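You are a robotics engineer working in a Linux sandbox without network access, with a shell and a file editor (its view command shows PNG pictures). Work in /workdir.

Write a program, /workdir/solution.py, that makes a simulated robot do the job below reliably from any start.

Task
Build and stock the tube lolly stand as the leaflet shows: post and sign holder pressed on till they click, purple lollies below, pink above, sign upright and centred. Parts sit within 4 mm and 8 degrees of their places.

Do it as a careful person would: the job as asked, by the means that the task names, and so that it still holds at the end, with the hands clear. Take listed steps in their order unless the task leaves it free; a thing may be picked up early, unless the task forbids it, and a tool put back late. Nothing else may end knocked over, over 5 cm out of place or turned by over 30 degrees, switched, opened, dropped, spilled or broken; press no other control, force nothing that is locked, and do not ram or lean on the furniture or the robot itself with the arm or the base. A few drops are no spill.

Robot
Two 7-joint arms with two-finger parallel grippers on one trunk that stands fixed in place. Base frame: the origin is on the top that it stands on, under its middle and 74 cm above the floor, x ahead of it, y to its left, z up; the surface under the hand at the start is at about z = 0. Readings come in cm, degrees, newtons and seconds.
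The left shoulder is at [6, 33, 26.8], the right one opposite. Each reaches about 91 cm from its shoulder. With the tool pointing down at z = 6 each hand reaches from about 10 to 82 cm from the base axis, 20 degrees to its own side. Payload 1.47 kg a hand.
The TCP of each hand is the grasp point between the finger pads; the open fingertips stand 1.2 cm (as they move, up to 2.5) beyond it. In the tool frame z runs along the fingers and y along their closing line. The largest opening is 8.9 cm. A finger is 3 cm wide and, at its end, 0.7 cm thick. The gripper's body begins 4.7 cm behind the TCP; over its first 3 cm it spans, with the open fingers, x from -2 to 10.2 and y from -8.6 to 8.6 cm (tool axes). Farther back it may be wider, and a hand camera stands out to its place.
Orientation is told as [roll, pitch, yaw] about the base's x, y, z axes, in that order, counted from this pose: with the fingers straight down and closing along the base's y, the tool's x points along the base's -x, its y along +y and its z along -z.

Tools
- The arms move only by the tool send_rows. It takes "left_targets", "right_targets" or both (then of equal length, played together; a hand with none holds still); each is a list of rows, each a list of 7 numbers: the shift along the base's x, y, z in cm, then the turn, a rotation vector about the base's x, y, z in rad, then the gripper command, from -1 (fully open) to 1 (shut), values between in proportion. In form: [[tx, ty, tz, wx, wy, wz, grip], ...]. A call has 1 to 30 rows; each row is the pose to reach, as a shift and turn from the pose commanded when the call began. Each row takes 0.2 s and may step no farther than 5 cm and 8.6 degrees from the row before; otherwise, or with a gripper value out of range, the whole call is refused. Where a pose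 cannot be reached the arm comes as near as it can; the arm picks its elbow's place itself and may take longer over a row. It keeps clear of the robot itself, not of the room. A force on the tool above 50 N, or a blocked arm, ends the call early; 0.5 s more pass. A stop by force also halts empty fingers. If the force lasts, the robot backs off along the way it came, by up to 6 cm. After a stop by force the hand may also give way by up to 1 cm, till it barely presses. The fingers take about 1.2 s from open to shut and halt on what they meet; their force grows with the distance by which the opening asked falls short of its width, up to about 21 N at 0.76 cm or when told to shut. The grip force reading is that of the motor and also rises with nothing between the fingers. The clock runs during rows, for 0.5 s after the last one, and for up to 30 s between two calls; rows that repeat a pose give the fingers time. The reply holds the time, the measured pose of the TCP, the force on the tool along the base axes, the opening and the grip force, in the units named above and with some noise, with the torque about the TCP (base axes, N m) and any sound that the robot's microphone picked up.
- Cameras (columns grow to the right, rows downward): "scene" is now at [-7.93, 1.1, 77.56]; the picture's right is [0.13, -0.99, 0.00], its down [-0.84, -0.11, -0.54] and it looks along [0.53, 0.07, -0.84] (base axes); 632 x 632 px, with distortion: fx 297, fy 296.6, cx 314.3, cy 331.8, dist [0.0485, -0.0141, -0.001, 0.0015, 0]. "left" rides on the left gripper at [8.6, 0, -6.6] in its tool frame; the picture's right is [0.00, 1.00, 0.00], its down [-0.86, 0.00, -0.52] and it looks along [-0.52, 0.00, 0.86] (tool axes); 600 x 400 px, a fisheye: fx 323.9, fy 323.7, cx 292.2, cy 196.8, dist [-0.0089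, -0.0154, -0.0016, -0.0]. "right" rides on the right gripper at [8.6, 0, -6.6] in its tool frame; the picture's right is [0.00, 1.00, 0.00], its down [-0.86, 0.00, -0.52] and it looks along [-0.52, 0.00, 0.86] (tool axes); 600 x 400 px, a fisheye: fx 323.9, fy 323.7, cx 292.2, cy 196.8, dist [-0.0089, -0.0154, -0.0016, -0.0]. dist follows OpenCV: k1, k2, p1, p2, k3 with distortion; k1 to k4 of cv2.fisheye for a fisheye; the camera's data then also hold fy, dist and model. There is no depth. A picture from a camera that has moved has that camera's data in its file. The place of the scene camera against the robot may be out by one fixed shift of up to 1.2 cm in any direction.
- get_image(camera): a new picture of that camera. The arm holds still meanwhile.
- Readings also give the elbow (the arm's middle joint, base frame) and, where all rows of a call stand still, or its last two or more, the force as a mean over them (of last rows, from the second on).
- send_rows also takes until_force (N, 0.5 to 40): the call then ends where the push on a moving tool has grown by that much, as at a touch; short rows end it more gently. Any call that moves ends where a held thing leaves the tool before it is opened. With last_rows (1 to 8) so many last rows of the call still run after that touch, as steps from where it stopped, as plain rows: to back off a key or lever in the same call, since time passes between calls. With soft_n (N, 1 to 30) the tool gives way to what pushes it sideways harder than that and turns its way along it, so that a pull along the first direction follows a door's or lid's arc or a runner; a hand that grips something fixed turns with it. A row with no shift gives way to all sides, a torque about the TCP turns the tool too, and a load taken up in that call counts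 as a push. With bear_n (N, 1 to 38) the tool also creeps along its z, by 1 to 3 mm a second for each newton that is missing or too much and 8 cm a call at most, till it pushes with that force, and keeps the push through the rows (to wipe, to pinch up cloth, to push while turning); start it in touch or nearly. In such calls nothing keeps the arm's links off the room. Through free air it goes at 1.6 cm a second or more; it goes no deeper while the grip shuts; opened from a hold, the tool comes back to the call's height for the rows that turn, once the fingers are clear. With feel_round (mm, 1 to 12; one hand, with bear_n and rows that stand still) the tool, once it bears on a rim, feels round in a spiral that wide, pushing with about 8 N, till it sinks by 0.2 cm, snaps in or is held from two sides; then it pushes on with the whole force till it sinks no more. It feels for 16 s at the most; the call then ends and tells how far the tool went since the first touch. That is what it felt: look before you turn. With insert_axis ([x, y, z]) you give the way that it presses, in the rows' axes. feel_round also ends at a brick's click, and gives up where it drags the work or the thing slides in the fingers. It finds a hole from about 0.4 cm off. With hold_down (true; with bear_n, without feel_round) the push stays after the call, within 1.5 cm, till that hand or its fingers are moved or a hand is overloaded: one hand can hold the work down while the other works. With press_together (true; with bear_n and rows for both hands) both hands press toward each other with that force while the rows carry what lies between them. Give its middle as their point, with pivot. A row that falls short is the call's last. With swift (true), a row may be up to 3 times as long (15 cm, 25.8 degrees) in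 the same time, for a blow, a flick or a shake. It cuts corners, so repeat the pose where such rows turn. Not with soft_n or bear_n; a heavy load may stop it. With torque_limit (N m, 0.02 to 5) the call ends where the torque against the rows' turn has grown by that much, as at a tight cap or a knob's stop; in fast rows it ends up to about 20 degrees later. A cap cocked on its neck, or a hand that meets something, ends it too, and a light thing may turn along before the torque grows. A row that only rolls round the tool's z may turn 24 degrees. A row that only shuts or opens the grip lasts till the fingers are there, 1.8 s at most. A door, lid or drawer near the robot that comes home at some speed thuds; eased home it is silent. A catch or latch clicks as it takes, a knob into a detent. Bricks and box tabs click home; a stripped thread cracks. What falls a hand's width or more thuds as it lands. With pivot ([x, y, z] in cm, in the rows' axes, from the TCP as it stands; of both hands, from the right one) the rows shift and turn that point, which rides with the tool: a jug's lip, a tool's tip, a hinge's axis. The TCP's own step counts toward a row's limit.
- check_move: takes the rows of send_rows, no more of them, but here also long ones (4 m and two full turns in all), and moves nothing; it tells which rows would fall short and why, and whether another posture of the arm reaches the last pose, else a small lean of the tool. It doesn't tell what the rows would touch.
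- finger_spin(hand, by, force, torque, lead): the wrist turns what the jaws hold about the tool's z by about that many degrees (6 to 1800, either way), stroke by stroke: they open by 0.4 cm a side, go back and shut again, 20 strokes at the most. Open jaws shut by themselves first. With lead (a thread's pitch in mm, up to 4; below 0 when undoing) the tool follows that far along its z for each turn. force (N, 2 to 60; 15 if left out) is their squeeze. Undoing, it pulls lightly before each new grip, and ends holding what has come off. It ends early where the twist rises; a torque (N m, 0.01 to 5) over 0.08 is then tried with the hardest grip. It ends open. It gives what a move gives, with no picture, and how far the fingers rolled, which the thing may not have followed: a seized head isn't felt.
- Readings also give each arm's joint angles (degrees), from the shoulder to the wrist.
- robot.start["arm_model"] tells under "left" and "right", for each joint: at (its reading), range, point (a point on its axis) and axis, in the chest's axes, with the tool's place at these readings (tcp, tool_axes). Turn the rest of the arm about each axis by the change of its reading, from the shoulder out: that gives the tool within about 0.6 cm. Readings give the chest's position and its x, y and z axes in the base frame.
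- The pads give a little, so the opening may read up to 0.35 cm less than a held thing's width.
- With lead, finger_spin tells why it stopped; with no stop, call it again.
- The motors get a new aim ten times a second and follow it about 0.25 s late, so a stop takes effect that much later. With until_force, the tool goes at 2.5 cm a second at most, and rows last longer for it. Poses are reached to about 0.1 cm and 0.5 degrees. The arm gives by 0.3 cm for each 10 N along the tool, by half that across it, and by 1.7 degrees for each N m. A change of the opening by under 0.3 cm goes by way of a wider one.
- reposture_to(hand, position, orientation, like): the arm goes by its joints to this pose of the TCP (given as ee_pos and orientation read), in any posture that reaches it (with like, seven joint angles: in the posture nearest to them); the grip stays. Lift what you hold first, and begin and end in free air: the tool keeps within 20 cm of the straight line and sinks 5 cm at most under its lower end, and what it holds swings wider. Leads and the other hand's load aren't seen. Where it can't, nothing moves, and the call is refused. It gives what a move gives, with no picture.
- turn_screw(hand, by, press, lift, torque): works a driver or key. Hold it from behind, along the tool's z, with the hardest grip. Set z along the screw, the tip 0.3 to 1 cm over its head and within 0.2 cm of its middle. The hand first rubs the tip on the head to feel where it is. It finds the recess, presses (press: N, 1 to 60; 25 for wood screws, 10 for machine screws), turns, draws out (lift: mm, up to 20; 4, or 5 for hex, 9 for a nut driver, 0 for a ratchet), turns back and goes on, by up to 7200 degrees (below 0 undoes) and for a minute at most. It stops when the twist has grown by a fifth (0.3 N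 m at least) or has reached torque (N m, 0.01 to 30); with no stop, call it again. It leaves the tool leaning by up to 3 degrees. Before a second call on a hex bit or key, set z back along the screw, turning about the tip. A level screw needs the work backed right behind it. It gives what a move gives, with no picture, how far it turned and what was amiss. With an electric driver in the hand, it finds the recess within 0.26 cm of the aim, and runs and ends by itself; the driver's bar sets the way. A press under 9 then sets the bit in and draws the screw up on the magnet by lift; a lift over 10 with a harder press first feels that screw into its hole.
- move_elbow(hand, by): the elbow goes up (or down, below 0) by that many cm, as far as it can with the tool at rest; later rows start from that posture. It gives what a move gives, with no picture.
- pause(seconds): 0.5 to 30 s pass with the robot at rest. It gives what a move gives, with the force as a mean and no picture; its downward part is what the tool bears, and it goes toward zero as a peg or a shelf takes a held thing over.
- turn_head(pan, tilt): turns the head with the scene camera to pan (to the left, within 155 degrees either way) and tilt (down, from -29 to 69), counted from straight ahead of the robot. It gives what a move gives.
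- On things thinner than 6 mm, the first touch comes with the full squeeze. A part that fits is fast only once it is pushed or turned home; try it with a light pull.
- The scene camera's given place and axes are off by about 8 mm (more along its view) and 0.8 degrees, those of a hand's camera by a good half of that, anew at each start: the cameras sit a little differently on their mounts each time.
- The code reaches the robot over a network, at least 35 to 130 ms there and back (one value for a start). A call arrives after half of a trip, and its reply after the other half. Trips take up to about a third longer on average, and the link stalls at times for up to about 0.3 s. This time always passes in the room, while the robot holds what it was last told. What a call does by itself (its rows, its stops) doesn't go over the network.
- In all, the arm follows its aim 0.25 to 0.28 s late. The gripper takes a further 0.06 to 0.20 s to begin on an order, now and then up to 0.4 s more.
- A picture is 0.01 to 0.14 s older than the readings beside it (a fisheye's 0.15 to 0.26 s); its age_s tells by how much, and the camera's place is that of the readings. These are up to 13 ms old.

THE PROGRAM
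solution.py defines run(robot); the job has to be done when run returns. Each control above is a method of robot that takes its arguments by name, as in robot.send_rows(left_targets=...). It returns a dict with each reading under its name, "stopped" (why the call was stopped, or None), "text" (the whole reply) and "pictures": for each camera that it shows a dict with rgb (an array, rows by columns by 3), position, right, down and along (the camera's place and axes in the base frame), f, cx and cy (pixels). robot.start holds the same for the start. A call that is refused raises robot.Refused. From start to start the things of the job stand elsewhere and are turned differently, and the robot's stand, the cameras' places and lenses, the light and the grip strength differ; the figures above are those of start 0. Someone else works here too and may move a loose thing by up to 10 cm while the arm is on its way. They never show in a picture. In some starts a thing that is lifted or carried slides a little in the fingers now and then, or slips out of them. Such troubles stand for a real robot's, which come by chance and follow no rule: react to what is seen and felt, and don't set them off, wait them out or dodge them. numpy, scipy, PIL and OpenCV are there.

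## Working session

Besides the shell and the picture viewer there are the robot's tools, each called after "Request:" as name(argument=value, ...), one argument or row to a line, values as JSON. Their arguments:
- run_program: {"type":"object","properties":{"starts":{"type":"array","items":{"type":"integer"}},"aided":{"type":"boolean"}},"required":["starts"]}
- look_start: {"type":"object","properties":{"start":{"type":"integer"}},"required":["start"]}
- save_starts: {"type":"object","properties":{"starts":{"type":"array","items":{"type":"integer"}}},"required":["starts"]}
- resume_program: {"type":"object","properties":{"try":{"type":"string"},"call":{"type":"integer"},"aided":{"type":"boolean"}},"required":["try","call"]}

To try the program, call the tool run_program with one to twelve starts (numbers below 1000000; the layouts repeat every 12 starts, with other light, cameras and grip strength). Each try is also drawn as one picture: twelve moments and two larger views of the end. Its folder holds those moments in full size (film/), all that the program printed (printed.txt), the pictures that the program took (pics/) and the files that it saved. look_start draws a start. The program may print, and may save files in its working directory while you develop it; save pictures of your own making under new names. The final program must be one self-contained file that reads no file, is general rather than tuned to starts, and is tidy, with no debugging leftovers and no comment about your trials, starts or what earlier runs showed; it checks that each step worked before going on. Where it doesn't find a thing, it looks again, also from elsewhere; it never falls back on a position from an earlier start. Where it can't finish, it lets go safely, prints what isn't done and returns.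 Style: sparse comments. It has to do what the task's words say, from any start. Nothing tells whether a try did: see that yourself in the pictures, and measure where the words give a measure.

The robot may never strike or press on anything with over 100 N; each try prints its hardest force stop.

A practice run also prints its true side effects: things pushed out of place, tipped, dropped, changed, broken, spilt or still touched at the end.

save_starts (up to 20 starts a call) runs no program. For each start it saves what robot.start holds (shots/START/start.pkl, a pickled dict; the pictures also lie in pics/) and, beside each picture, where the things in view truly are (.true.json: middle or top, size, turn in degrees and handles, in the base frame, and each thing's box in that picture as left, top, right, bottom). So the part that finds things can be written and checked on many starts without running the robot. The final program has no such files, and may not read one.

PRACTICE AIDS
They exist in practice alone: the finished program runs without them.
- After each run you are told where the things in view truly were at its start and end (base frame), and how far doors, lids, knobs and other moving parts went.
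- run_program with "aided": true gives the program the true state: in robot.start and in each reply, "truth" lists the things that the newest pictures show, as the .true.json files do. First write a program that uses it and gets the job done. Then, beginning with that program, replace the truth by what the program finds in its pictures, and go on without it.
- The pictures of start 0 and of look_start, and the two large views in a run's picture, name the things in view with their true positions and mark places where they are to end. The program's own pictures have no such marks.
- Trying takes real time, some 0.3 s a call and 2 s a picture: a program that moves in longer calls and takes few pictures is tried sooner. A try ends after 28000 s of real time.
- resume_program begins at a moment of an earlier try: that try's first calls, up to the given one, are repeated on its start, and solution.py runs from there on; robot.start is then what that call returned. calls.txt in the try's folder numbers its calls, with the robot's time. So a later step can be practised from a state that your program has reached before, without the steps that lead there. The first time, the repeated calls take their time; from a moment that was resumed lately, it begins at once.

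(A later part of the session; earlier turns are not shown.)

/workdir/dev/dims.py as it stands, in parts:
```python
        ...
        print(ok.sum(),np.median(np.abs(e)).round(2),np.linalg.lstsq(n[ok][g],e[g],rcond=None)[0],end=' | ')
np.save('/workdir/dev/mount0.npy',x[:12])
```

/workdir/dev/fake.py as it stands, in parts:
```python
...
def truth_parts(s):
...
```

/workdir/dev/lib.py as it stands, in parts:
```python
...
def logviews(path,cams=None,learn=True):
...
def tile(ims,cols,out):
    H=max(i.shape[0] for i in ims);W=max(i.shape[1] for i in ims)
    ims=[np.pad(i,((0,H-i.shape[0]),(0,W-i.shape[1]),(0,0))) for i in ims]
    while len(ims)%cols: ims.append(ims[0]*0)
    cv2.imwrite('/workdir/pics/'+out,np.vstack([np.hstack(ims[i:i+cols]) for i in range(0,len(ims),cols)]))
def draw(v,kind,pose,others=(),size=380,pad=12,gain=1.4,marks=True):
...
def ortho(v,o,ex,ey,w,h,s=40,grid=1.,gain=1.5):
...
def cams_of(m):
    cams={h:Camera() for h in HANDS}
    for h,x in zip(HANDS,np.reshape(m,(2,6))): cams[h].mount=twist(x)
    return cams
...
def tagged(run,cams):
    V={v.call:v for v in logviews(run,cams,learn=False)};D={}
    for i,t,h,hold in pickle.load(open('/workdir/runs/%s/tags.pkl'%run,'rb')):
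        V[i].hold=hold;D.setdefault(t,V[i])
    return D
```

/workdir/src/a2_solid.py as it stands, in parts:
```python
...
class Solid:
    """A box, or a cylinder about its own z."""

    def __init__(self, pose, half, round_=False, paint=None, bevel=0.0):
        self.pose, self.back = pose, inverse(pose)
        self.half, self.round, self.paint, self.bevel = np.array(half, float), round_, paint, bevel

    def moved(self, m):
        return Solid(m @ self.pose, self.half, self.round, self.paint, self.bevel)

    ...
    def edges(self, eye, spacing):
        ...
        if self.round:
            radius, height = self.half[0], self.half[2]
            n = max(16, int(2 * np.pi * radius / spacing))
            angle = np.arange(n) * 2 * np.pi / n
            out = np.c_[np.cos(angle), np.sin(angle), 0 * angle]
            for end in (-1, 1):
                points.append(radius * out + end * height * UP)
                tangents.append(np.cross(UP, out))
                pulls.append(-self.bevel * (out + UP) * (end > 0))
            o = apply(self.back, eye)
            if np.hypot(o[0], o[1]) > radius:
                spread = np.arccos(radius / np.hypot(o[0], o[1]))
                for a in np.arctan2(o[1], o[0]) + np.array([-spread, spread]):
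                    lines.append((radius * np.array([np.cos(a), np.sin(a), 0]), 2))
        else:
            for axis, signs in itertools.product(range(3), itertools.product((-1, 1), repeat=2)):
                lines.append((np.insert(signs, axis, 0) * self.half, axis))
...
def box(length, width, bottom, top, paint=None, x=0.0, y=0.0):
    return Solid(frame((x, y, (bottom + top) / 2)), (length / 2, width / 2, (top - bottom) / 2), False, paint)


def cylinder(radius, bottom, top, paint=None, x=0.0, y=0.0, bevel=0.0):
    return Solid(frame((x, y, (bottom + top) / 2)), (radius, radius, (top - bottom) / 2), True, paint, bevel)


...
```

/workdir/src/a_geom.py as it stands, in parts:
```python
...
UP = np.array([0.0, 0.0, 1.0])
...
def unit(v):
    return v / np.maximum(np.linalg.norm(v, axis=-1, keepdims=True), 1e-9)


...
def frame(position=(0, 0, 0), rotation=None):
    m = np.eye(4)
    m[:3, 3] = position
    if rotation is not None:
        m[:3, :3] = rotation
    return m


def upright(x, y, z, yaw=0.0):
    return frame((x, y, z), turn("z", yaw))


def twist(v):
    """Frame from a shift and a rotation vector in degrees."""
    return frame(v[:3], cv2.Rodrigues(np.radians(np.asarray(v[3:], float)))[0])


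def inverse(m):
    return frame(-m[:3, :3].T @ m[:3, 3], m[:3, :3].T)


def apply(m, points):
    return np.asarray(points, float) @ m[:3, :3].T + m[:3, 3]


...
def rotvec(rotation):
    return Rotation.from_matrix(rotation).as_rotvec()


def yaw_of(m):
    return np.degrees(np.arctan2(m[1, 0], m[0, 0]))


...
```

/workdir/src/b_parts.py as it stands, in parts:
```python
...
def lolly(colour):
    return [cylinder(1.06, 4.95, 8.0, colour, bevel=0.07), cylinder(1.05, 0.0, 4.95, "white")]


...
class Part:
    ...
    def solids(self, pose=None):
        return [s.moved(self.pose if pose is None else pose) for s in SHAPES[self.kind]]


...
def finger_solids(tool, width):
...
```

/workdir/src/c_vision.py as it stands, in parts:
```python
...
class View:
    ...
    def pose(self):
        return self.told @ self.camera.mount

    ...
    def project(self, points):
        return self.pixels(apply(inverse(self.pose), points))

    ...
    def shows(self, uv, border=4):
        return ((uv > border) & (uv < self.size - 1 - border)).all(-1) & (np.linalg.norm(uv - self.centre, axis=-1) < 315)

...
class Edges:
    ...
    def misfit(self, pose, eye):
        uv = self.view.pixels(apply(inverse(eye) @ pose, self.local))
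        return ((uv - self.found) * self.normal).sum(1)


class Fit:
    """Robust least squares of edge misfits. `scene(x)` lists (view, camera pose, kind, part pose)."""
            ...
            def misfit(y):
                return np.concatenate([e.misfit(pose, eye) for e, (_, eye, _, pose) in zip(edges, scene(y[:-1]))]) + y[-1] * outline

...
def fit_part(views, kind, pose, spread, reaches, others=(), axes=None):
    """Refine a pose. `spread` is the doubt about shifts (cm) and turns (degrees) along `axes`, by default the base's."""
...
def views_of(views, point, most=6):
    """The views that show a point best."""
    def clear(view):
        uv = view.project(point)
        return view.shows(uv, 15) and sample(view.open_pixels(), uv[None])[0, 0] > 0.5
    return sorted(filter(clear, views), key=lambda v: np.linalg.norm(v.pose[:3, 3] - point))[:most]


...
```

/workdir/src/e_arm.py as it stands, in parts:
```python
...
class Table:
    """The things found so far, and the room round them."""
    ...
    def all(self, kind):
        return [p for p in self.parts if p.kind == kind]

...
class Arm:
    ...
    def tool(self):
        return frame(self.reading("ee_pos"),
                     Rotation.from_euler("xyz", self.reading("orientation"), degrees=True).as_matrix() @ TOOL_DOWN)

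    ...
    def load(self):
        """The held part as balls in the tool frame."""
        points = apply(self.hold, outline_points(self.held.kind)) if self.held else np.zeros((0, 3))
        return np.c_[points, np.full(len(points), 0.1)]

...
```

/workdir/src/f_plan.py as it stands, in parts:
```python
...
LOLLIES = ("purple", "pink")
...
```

View /workdir/pics/a.png

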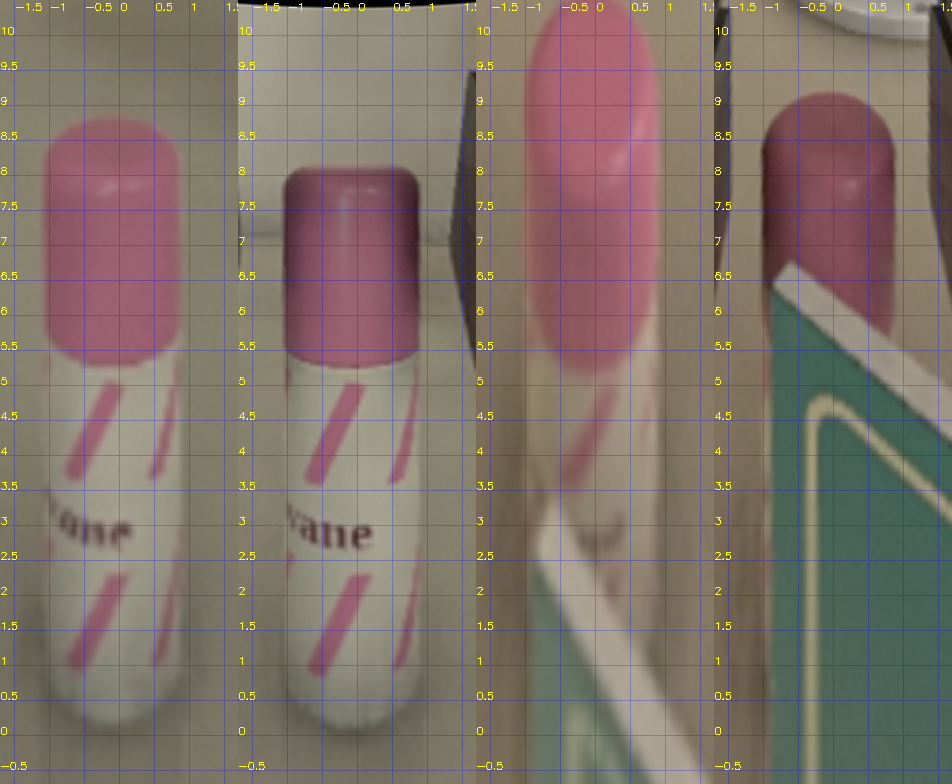

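```bash
cd /workdir && python3 - <<'EOF'
p='/workdir/src/a2_solid.py';s=open(p).read()
s=s.replace("pulls.append(-self.bevel * (out + UP) * (end > 0))","pulls.append(-max(self.bevel * end, 0) * (out + end * UP))")
s=s.replace('"""A box, or a cylinder about its own z."""','"""A box, or a cylinder about its own z that may be bevelled at its top (bevel > 0) or bottom."""')
open(p,'w').write(s)
p='/workdir/src/b_parts.py';s=open(p).read()
s=s.replace("""[cylinder(1.06, 4.95, 8.0, colour, bevel=0.07), cylinder(1.05, 0.0, 4.95, "white")]""","""[cylinder(1.07, 5.25, 8.0, colour, bevel=0.07), cylinder(1.07, 0.0, 5.25, "white", bevel=-0.07)]""")
open(p,'w').write(s)
EOF
cat > /tmp/t6.py <<'EOF'
exec(open('/workdir/dev/lib.py').read());exec(open('/workdir/dev/fake.py').read())
cams=cams_of(np.load('dev/mount0.npy'));logviews('006_start0',cams)
T=Table();T.parts=truth_parts(0)
V9={v.call:v for v in logviews('009_start0',cams,False)};V7={v.call:v for v in logviews('007_start0',cams,False)}
tg=[t[:3] for t in pickle.load(open('runs/007_start0/tags.pkl','rb'))]
H=[V7[i] for i,t,h in tg if t in('purple hover','purple at')]
ims=[]
for k,vs,P in [('pink',(V9[100],V9[105]),(14.6,-18)),('pink',(V9[127],V9[130]),(20.2,-16.9)),('purple',H[0:2],(22.3,19.3)),('purple',H[2:4],(30.7,51.3)),('purple',H[4:6],(46.8,28.1)),('purple',H[6:8],(48.6,39.6))]:
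    p=min(T.all(k),key=lambda p:np.linalg.norm(p.pose[:2,3]-P));O=T.solids([p]);out=[]
    for u in (vs[:1],vs[1:],vs):
        f=fit_part(u,k,p.pose@upright(.2,.1,0),(.4,.4,0,0,0,0),(10,4,2),O);out+=[f.pose[:2,3]-P,round(f.support,2)]
    print(k,*out)
    for e,v in zip(f.edges,vs):
        r=e.misfit(f.pose,v.pose);z=e.local[:,2];w=e.weight>.5
        print('    ',[(n,round(-np.median(r[m&w]),1),int((m&w).sum()),int(m.sum())) for n,m in [('top',z>7.9),('side',(z>5.3)&(z<7.9)),('rim',abs(z-5.25)<.03),('body',(z>.1)&(z<5.2)),('bot',z<.1)] if (m&w).any()].__repr__().replace('np.float64',''))
    ims+=[draw(v,k,f.pose,O,size=300) for v in vs]
tile(ims,6,'a.png')
EOF
python3 /tmp/t6.py
```

```text
pink [0.1  0.07] 0.69 [0.09 0.03] 0.66 [0.09 0.05] 0.65
     [('top', (-1.0), 13, 13), ('side', (-0.6), 20, 20), ('rim', (-0.5), 24, 24), ('body', (-0.6), 16, 36), ('bot', (-0.4), 3, 12)]
     [('top', (0.2), 15, 15), ('side', (-0.0), 28, 28), ('rim', (-0.2), 34, 34), ('body', (-0.3), 22, 52)]
pink [0.09 0.05] 0.7 [0.22 0.2 ] 0.55 [0.11 0.04] 0.54
     [('top', (-0.8), 12, 12), ('side', (-0.1), 18, 18), ('rim', (-0.5), 20, 20), ('body', (-0.2), 16, 32), ('bot', (0.8), 1, 4)]
     [('top', (-1.2), 6, 17), ('side', (-0.2), 22, 24), ('rim', (-0.4), 4, 12), ('body', (0.2), 3, 23)]
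purple [ 0.11 -0.  ] 0.69 [0.19 0.05] 0.5 [0.18 0.04] 0.54
     [('top', (-0.4), 12, 12), ('side', (-0.8), 18, 18), ('rim', (-1.8), 20, 20), ('body', (-0.6), 18, 34), ('bot', (0.0), 1, 10)]
     [('top', (-1.3), 8, 18), ('side', (-0.6), 11, 24), ('rim', (-0.4), 28, 30), ('body', (-0.4), 22, 46), ('bot', (0.9), 2, 15)]
purple [ 0.09 -0.04] 0.62 [ 0.09 -0.07] 0.44 [ 0.09 -0.05] 0.5
     [('top', (-0.3), 12, 12), ('side', (-0.6), 18, 18), ('rim', (-0.7), 20, 20), ('body', (-1.2), 11, 32)]
     [('top', (-1.5), 13, 17), ('side', (-0.8), 13, 24), ('rim', (-0.8), 16, 28), ('body', (-1.0), 11, 44)]
purple [ 0.09 -0.03] 0.62 [ 0.03 -0.04] 0.43 [ 0.06 -0.04] 0.47
     [('top', (-0.4), 12, 12), ('side', (-0.5), 18, 18), ('rim', (-0.5), 20, 20), ('body', (-1.2), 9, 32), ('bot', (-2.1), 1, 10)]
     [('top', (-0.8), 7, 18), ('side', (-0.6), 15, 24), ('rim', (-0.8), 18, 30), ('body', (-1.3), 14, 44), ('bot', (0.1), 3, 15)]
purple [0.14 0.04] 0.72 [0.18 0.02] 0.43 [0.17 0.03] 0.54
     [('top', (-0.4), 13, 13), ('side', (-0.6), 18, 18), ('rim', (-1.0), 20, 20), ('body', (-0.9), 18, 32), ('bot', (-0.2), 4, 10)]
     [('top', (-1.3), 12, 17), ('side', (-0.8), 11, 24), ('rim', (-0.5), 20, 28), ('body', (-0.7), 12, 44), ('bot', (1.0), 1, 14)]
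```

View /workdir/pics/a.png

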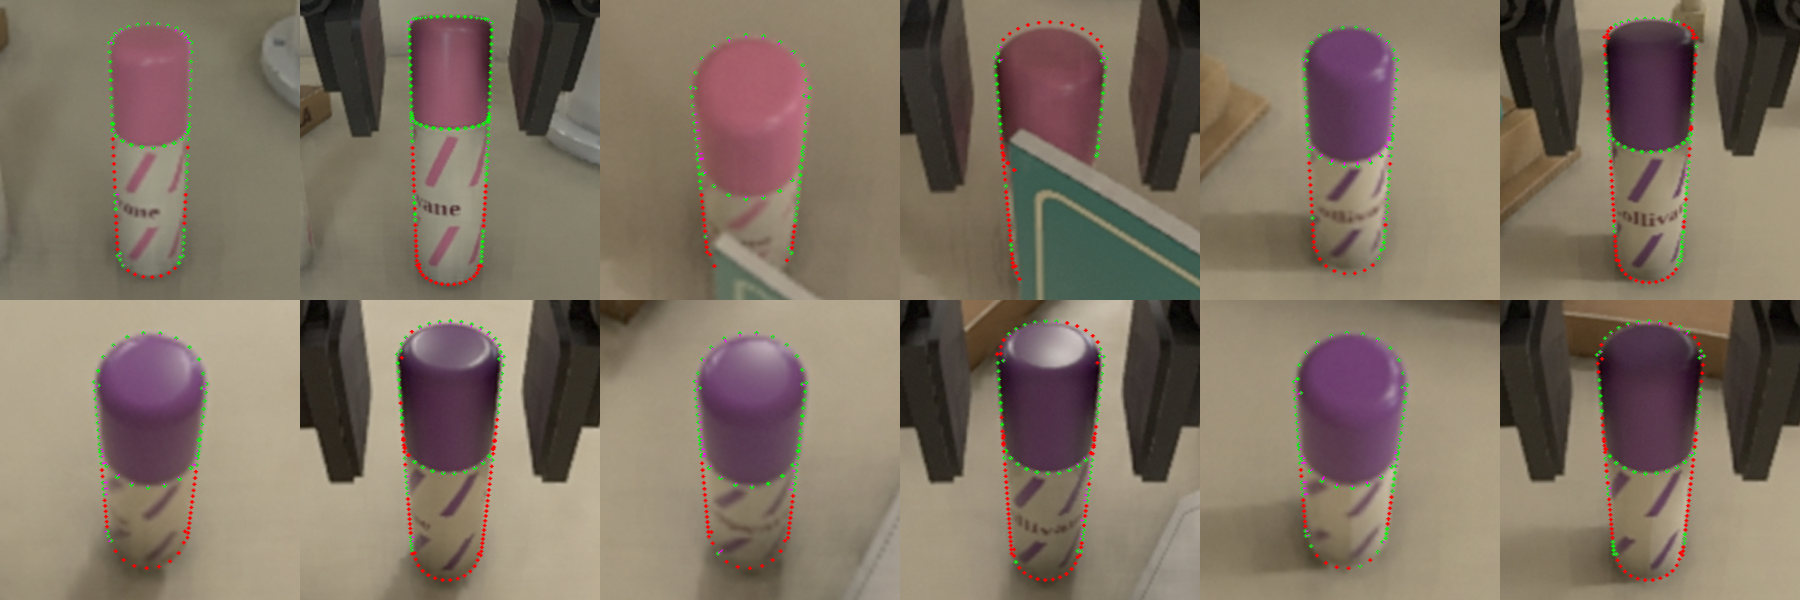

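```bash
cd /workdir && cat > /tmp/t7.py <<'EOF'
exec(open('/workdir/dev/lib.py').read());exec(open('/workdir/dev/fake.py').read())
cams=cams_of(np.load('dev/mount0.npy'));logviews('006_start0',cams);D=tagged('009_start0',cams)
D7=tagged('007_start0',cams)
T=Table();T.parts=truth_parts(0);ims=[];rng=np.random.default_rng(0)
foot=T.all('foot')[0];F0=foot.pose
def fit_held(vs,k,tool,hold,O,reaches=(14,7,3,2)):
    pose=tool@hold;pad=tool@frame((0,0,1.2));rest=inverse(pad)@pose;eyes=[v.pose for v in vs]
    def scene(x): 
        p=pad@twist(x)@rest;return [(v,e,k,p) for v,e in zip(vs,eyes)]
    f=Fit(scene,(.3,.05,.5,.5,5,.5),reaches,O);f.pose=scene(f.x)[0][3];return f
for k,z,D_ in [('purple',1.8,D7),('post',2,D),('tier',12.6,D),('holder',15.06,D),('pink',13,D)]:
    v=D_[k+' above'];w=D_.get(k+' witness');p=T.all(k)[0];true=v.tool@v.hold;p.pose=true
    if w: w.screens=w.screens+finger_solids(v.tool,v.state[v.hand+'_width'])+[box(7,12,-25,-4.7).moved(v.tool)]
    O=T.solids([p])
    for vs in ([v],[v,w]) if w else ([v],):
        for d in [(0,0,0,0,0,0),(0,0,.6,0,0,0),(.2,0,-.3,0,6,0),(-.2,0,.3,0,-6,0)]:
            f=fit_held(vs,k,v.tool,frame((0,0,1.2))@twist(np.array(d,float))@frame((0,0,-1.2))@v.hold,O)
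            e=inverse(true)@f.pose
            print(k,len(vs),d,e[:3,3],np.degrees(rotvec(e[:3,:3])),'sup',np.array(f.each),'err',f.error[[0,2,4]])
    ims+=[draw(u,k,f.pose,O,size=300) for u in vs]
    for u in vs:
        g=fit_part([u],'foot',F0,(.3,.3,0,0,0,2),(6,3,2),T.solids([foot]));print('    foot',g.pose[:2,3]-F0[:2,3],yaw_of(g.pose).round(1),round(g.support,2))
    p.pose=F0@frame((0,0,z)) if k not in LOLLIES else upright(0,0,-50)
tile(ims,5,'a.png')
EOF
python3 /tmp/t7.py
```

```text
purple 1 (0, 0, 0, 0, 0, 0) [ 0.53  0.   -0.11] [-0.13 -4.46 -0.01] sup [0.48] err [0.09 0.09 0.62]
purple 1 (0, 0, 0.6, 0, 0, 0) [ 0.55  0.   -0.14] [-0.12 -4.34 -0.  ] sup [0.48] err [0.09 0.09 0.61]
purple 1 (0.2, 0, -0.3, 0, 6, 0) [-0.11  0.04 -0.06] [ 0.15  0.21 -0.01] sup [0.44] err [0.08 0.09 0.62]
purple 1 (-0.2, 0, 0.3, 0, -6, 0) [ 0.56  0.   -0.13] [-0.13 -4.44  0.  ] sup [0.48] err [0.09 0.08 0.59]
purple 2 (0, 0, 0, 0, 0, 0) [ 0.12  0.03 -0.06] [ 0.05 -1.78  0.  ] sup [0.46 0.12] err [0.05 0.05 0.93]
purple 2 (0, 0, 0.6, 0, 0, 0) [ 0.02  0.04 -0.07] [ 0.15 -0.8   0.01] sup [0.46 0.19] err [0.05 0.05 0.76]
purple 2 (0.2, 0, -0.3, 0, 6, 0) [-0.39  0.1  -0.02] [ 0.45  2.37 -0.04] sup [0.38 0.07] err [0.05 0.06 0.91]
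purple 2 (-0.2, 0, 0.3, 0, -6, 0) [ 0.59  0.01 -0.14] [-0.07 -4.56  0.  ] sup [0.48 0.07] err [0.07 0.07 0.57]
    foot [ 0.06 -0.02] 82.1 0.67
    foot [0.03 0.01] 82.2 0.74
post 1 (0, 0, 0, 0, 0, 0) [-0.45  0.03 -0.22] [ 0.04  3.52 -0.  ] sup [0.62] err [0.09 0.08 0.38]
post 1 (0, 0, 0.6, 0, 0, 0) [-0.18  0.03 -0.93] [0.04 1.1  0.  ] sup [0.54] err [0.1  0.13 0.35]
post 1 (0.2, 0, -0.3, 0, 6, 0) [-0.78  0.03 -0.25] [ 0.06  5.21 -0.02] sup [0.53] err [0.11 0.09 0.59]
post 1 (-0.2, 0, 0.3, 0, -6, 0) [-0.06  0.01 -0.06] [-0.09  0.77 -0.04] sup [0.63] err [0.11 0.1  0.58]
post 2 (0, 0, 0, 0, 0, 0) [ 0.04  0.02 -0.03] [-0.   -0.15 -0.03] sup [0.62 0.57] err [0.03 0.03 0.23]
post 2 (0, 0, 0.6, 0, 0, 0) [ 0.03  0.01 -0.27] [-0.05 -0.15 -0.03] sup [0.58 0.49] err [0.04 0.03 0.27]
post 2 (0.2, 0, -0.3, 0, 6, 0) [-0.23  0.02 -0.77] [-0.01  1.69 -0.01] sup [0.57 0.37] err [0.03 0.04 0.24]
post 2 (-0.2, 0, 0.3, 0, -6, 0) [ 0.04  0.02 -0.03] [ 0.02 -0.16 -0.02] sup [0.62 0.56] err [0.03 0.03 0.23]
    foot [ 0.06 -0.03] 82.1 0.77
    foot [ 0.09 -0.02] 82.1 0.72
tier 1 (0, 0, 0, 0, 0, 0) [ 0.07  0.03 -0.05] [-0.24  0.65 -0.2 ] sup [0.64] err [0.01 0.01 0.11]
tier 1 (0, 0, 0.6, 0, 0, 0) [ 0.07  0.03 -0.05] [-0.23  0.66 -0.2 ] sup [0.64] err [0.01 0.01 0.11]
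tier 1 (0.2, 0, -0.3, 0, 6, 0) [ 0.07  0.03 -0.05] [-0.23  0.66 -0.2 ] sup [0.64] err [0.01 0.01 0.11]
tier 1 (-0.2, 0, 0.3, 0, -6, 0) [ 0.07  0.03 -0.05] [-0.23  0.65 -0.21] sup [0.64] err [0.01 0.01 0.11]
tier 2 (0, 0, 0, 0, 0, 0) [ 0.09  0.03 -0.06] [-0.25  0.46 -0.18] sup [0.64 0.58] err [0.01 0.01 0.1 ]
tier 2 (0, 0, 0.6, 0, 0, 0) [ 0.09  0.03 -0.06] [-0.25  0.48 -0.17] sup [0.64 0.58] err [0.01 0.01 0.1 ]
tier 2 (0.2, 0, -0.3, 0, 6, 0) [ 0.09  0.03 -0.06] [-0.26  0.47 -0.18] sup [0.64 0.58] err [0.01 0.01 0.1 ]
tier 2 (-0.2, 0, 0.3, 0, -6, 0) [ 0.09  0.03 -0.06] [-0.24  0.46 -0.17] sup [0.64 0.58] err [0.01 0.01 0.1 ]
    foot [0.08 0.  ] 82.1 0.76
    foot [0.09 0.12] 82.2 0.69
holder 1 (0, 0, 0, 0, 0, 0) [-0.05  0.02  0.04] [ 0.36 -0.98 -0.06] sup [0.51] err [0.1  0.12 0.6 ]
holder 1 (0, 0, 0.6, 0, 0, 0) [ 0.02  0.02 -0.04] [ 0.37 -0.68 -0.05] sup [0.5] err [0.11 0.12 0.58]
holder 1 (0.2, 0, -0.3, 0, 6, 0) [-0.1   0.03  0.1 ] [ 0.34 -0.97  0.1 ] sup [0.48] err [0.08 0.09 0.48]
holder 1 (-0.2, 0, 0.3, 0, -6, 0) [ 0.01  0.02 -0.02] [ 0.38 -0.74 -0.05] sup [0.5] err [0.11 0.12 0.59]
holder 2 (0, 0, 0, 0, 0, 0) [ 0.07  0.02 -0.11] [ 0.39  0.53 -0.12] sup [0.49 0.58] err [0.05 0.04 0.49]
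holder 2 (0, 0, 0.6, 0, 0, 0) [ 0.08  0.02 -0.12] [ 0.38  0.55 -0.12] sup [0.49 0.57] err [0.05 0.04 0.48]
holder 2 (0.2, 0, -0.3, 0, 6, 0) [ 0.06  0.02 -0.1 ] [ 0.37  0.76 -0.14] sup [0.49 0.59] err [0.04 0.04 0.47]
holder 2 (-0.2, 0, 0.3, 0, -6, 0) [ 0.08  0.02 -0.13] [ 0.39  0.51 -0.12] sup [0.49 0.58] err [0.05 0.04 0.49]
    foot [0.07 0.02] 82.2 0.77
    foot [0.02 0.04] 82.1 0.69
pink 1 (0, 0, 0, 0, 0, 0) [ 0.28  0.18 -0.04] [ 0.16 -1.35 -0.01] sup [0.52] err [0.09 0.09 0.9 ]
pink 1 (0, 0, 0.6, 0, 0, 0) [ 0.34  0.18 -0.05] [ 0.25 -1.48  0.07] sup [0.56] err [0.09 0.09 0.99]
pink 1 (0.2, 0, -0.3, 0, 6, 0) [ 0.09  0.18 -0.04] [ 0.14 -0.21 -0.1 ] sup [0.54] err [0.06 0.07 0.52]
pink 1 (-0.2, 0, 0.3, 0, -6, 0) [ 1.01  0.11 -0.07] [ 0.02 -5.65  0.04] sup [0.5] err [0.07 0.07 0.51]
    foot [ 0.08 -0.04] 82.1 0.69
```

View /workdir/pics/a.png

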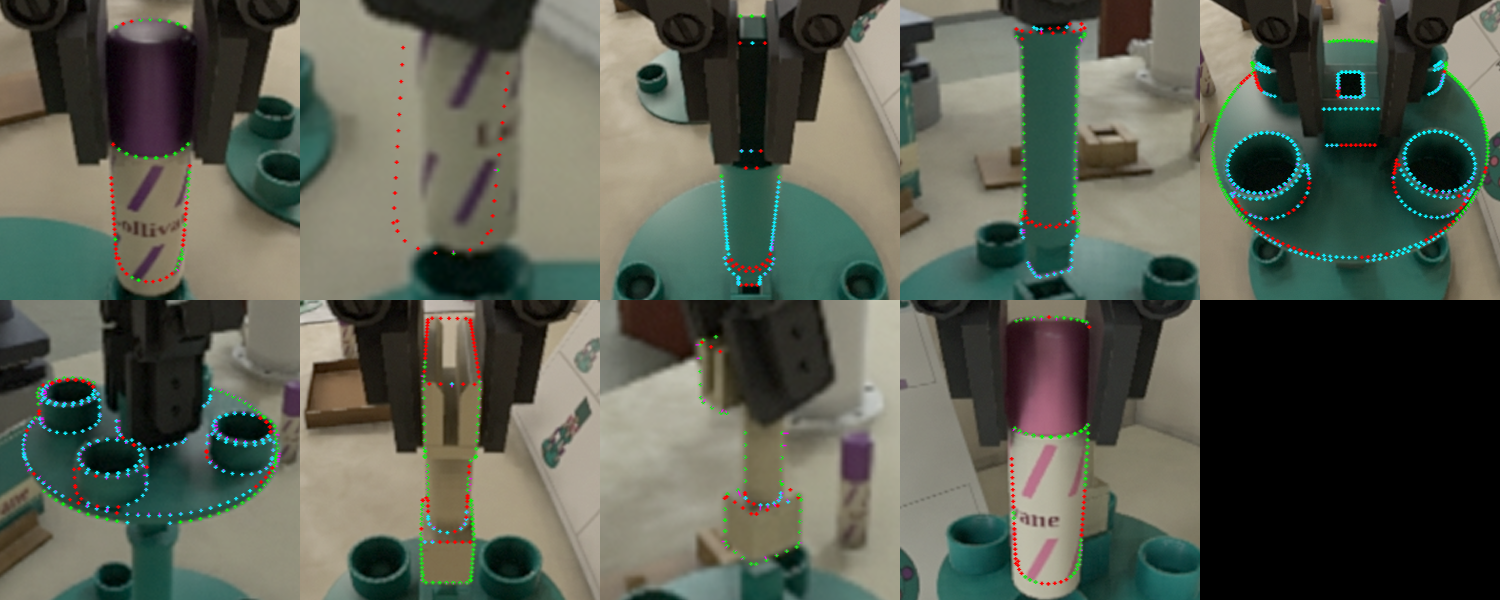

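```bash
cd /workdir && cat > /tmp/t8.py <<'EOF'
exec(open('/workdir/dev/lib.py').read());exec(open('/workdir/dev/fake.py').read())
cams=cams_of(np.load('dev/mount0.npy'));S=logviews('006_start0',cams);D=tagged('009_start0',cams)
T=Table();T.parts=truth_parts(0);ims=[]
P=T.all('sign')[0].pose
v=D['post witness'];ims.append(ortho(v,P[:3,3],P[:3,0],UP,(-6.5,6.5),(-1,10),s=40))
V=logviews('009_start0',cams,False)
v=max(V,key=lambda v:abs(unit(apply(inverse(P),v.pose[:3,3])-(0,0,4))[1])/np.linalg.norm(v.pose[:3,3]-P[:3,3])*v.shows(v.project(P[:3,3]),60));print(v.call)
ims.append(ortho(v,P[:3,3],P[:3,0],UP,(-6.5,6.5),(-1,10),s=40))
for k in ('rest','block'):
    p=T.all(k)[0];ims+=[draw(v,k,p.pose,T.solids([p]),size=440) for v in views_of(V,p.pose[:3,3],8)[3::3]]
p=T.all('tray')[0];ims+=[draw(v,'tray',p.pose,T.solids([p]),size=440) for v in views_of(V,p.pose[:3,3],8)[::4]]
tile(ims,4,'a.png')
EOF
python3 /tmp/t8.py
```

```text
130
```

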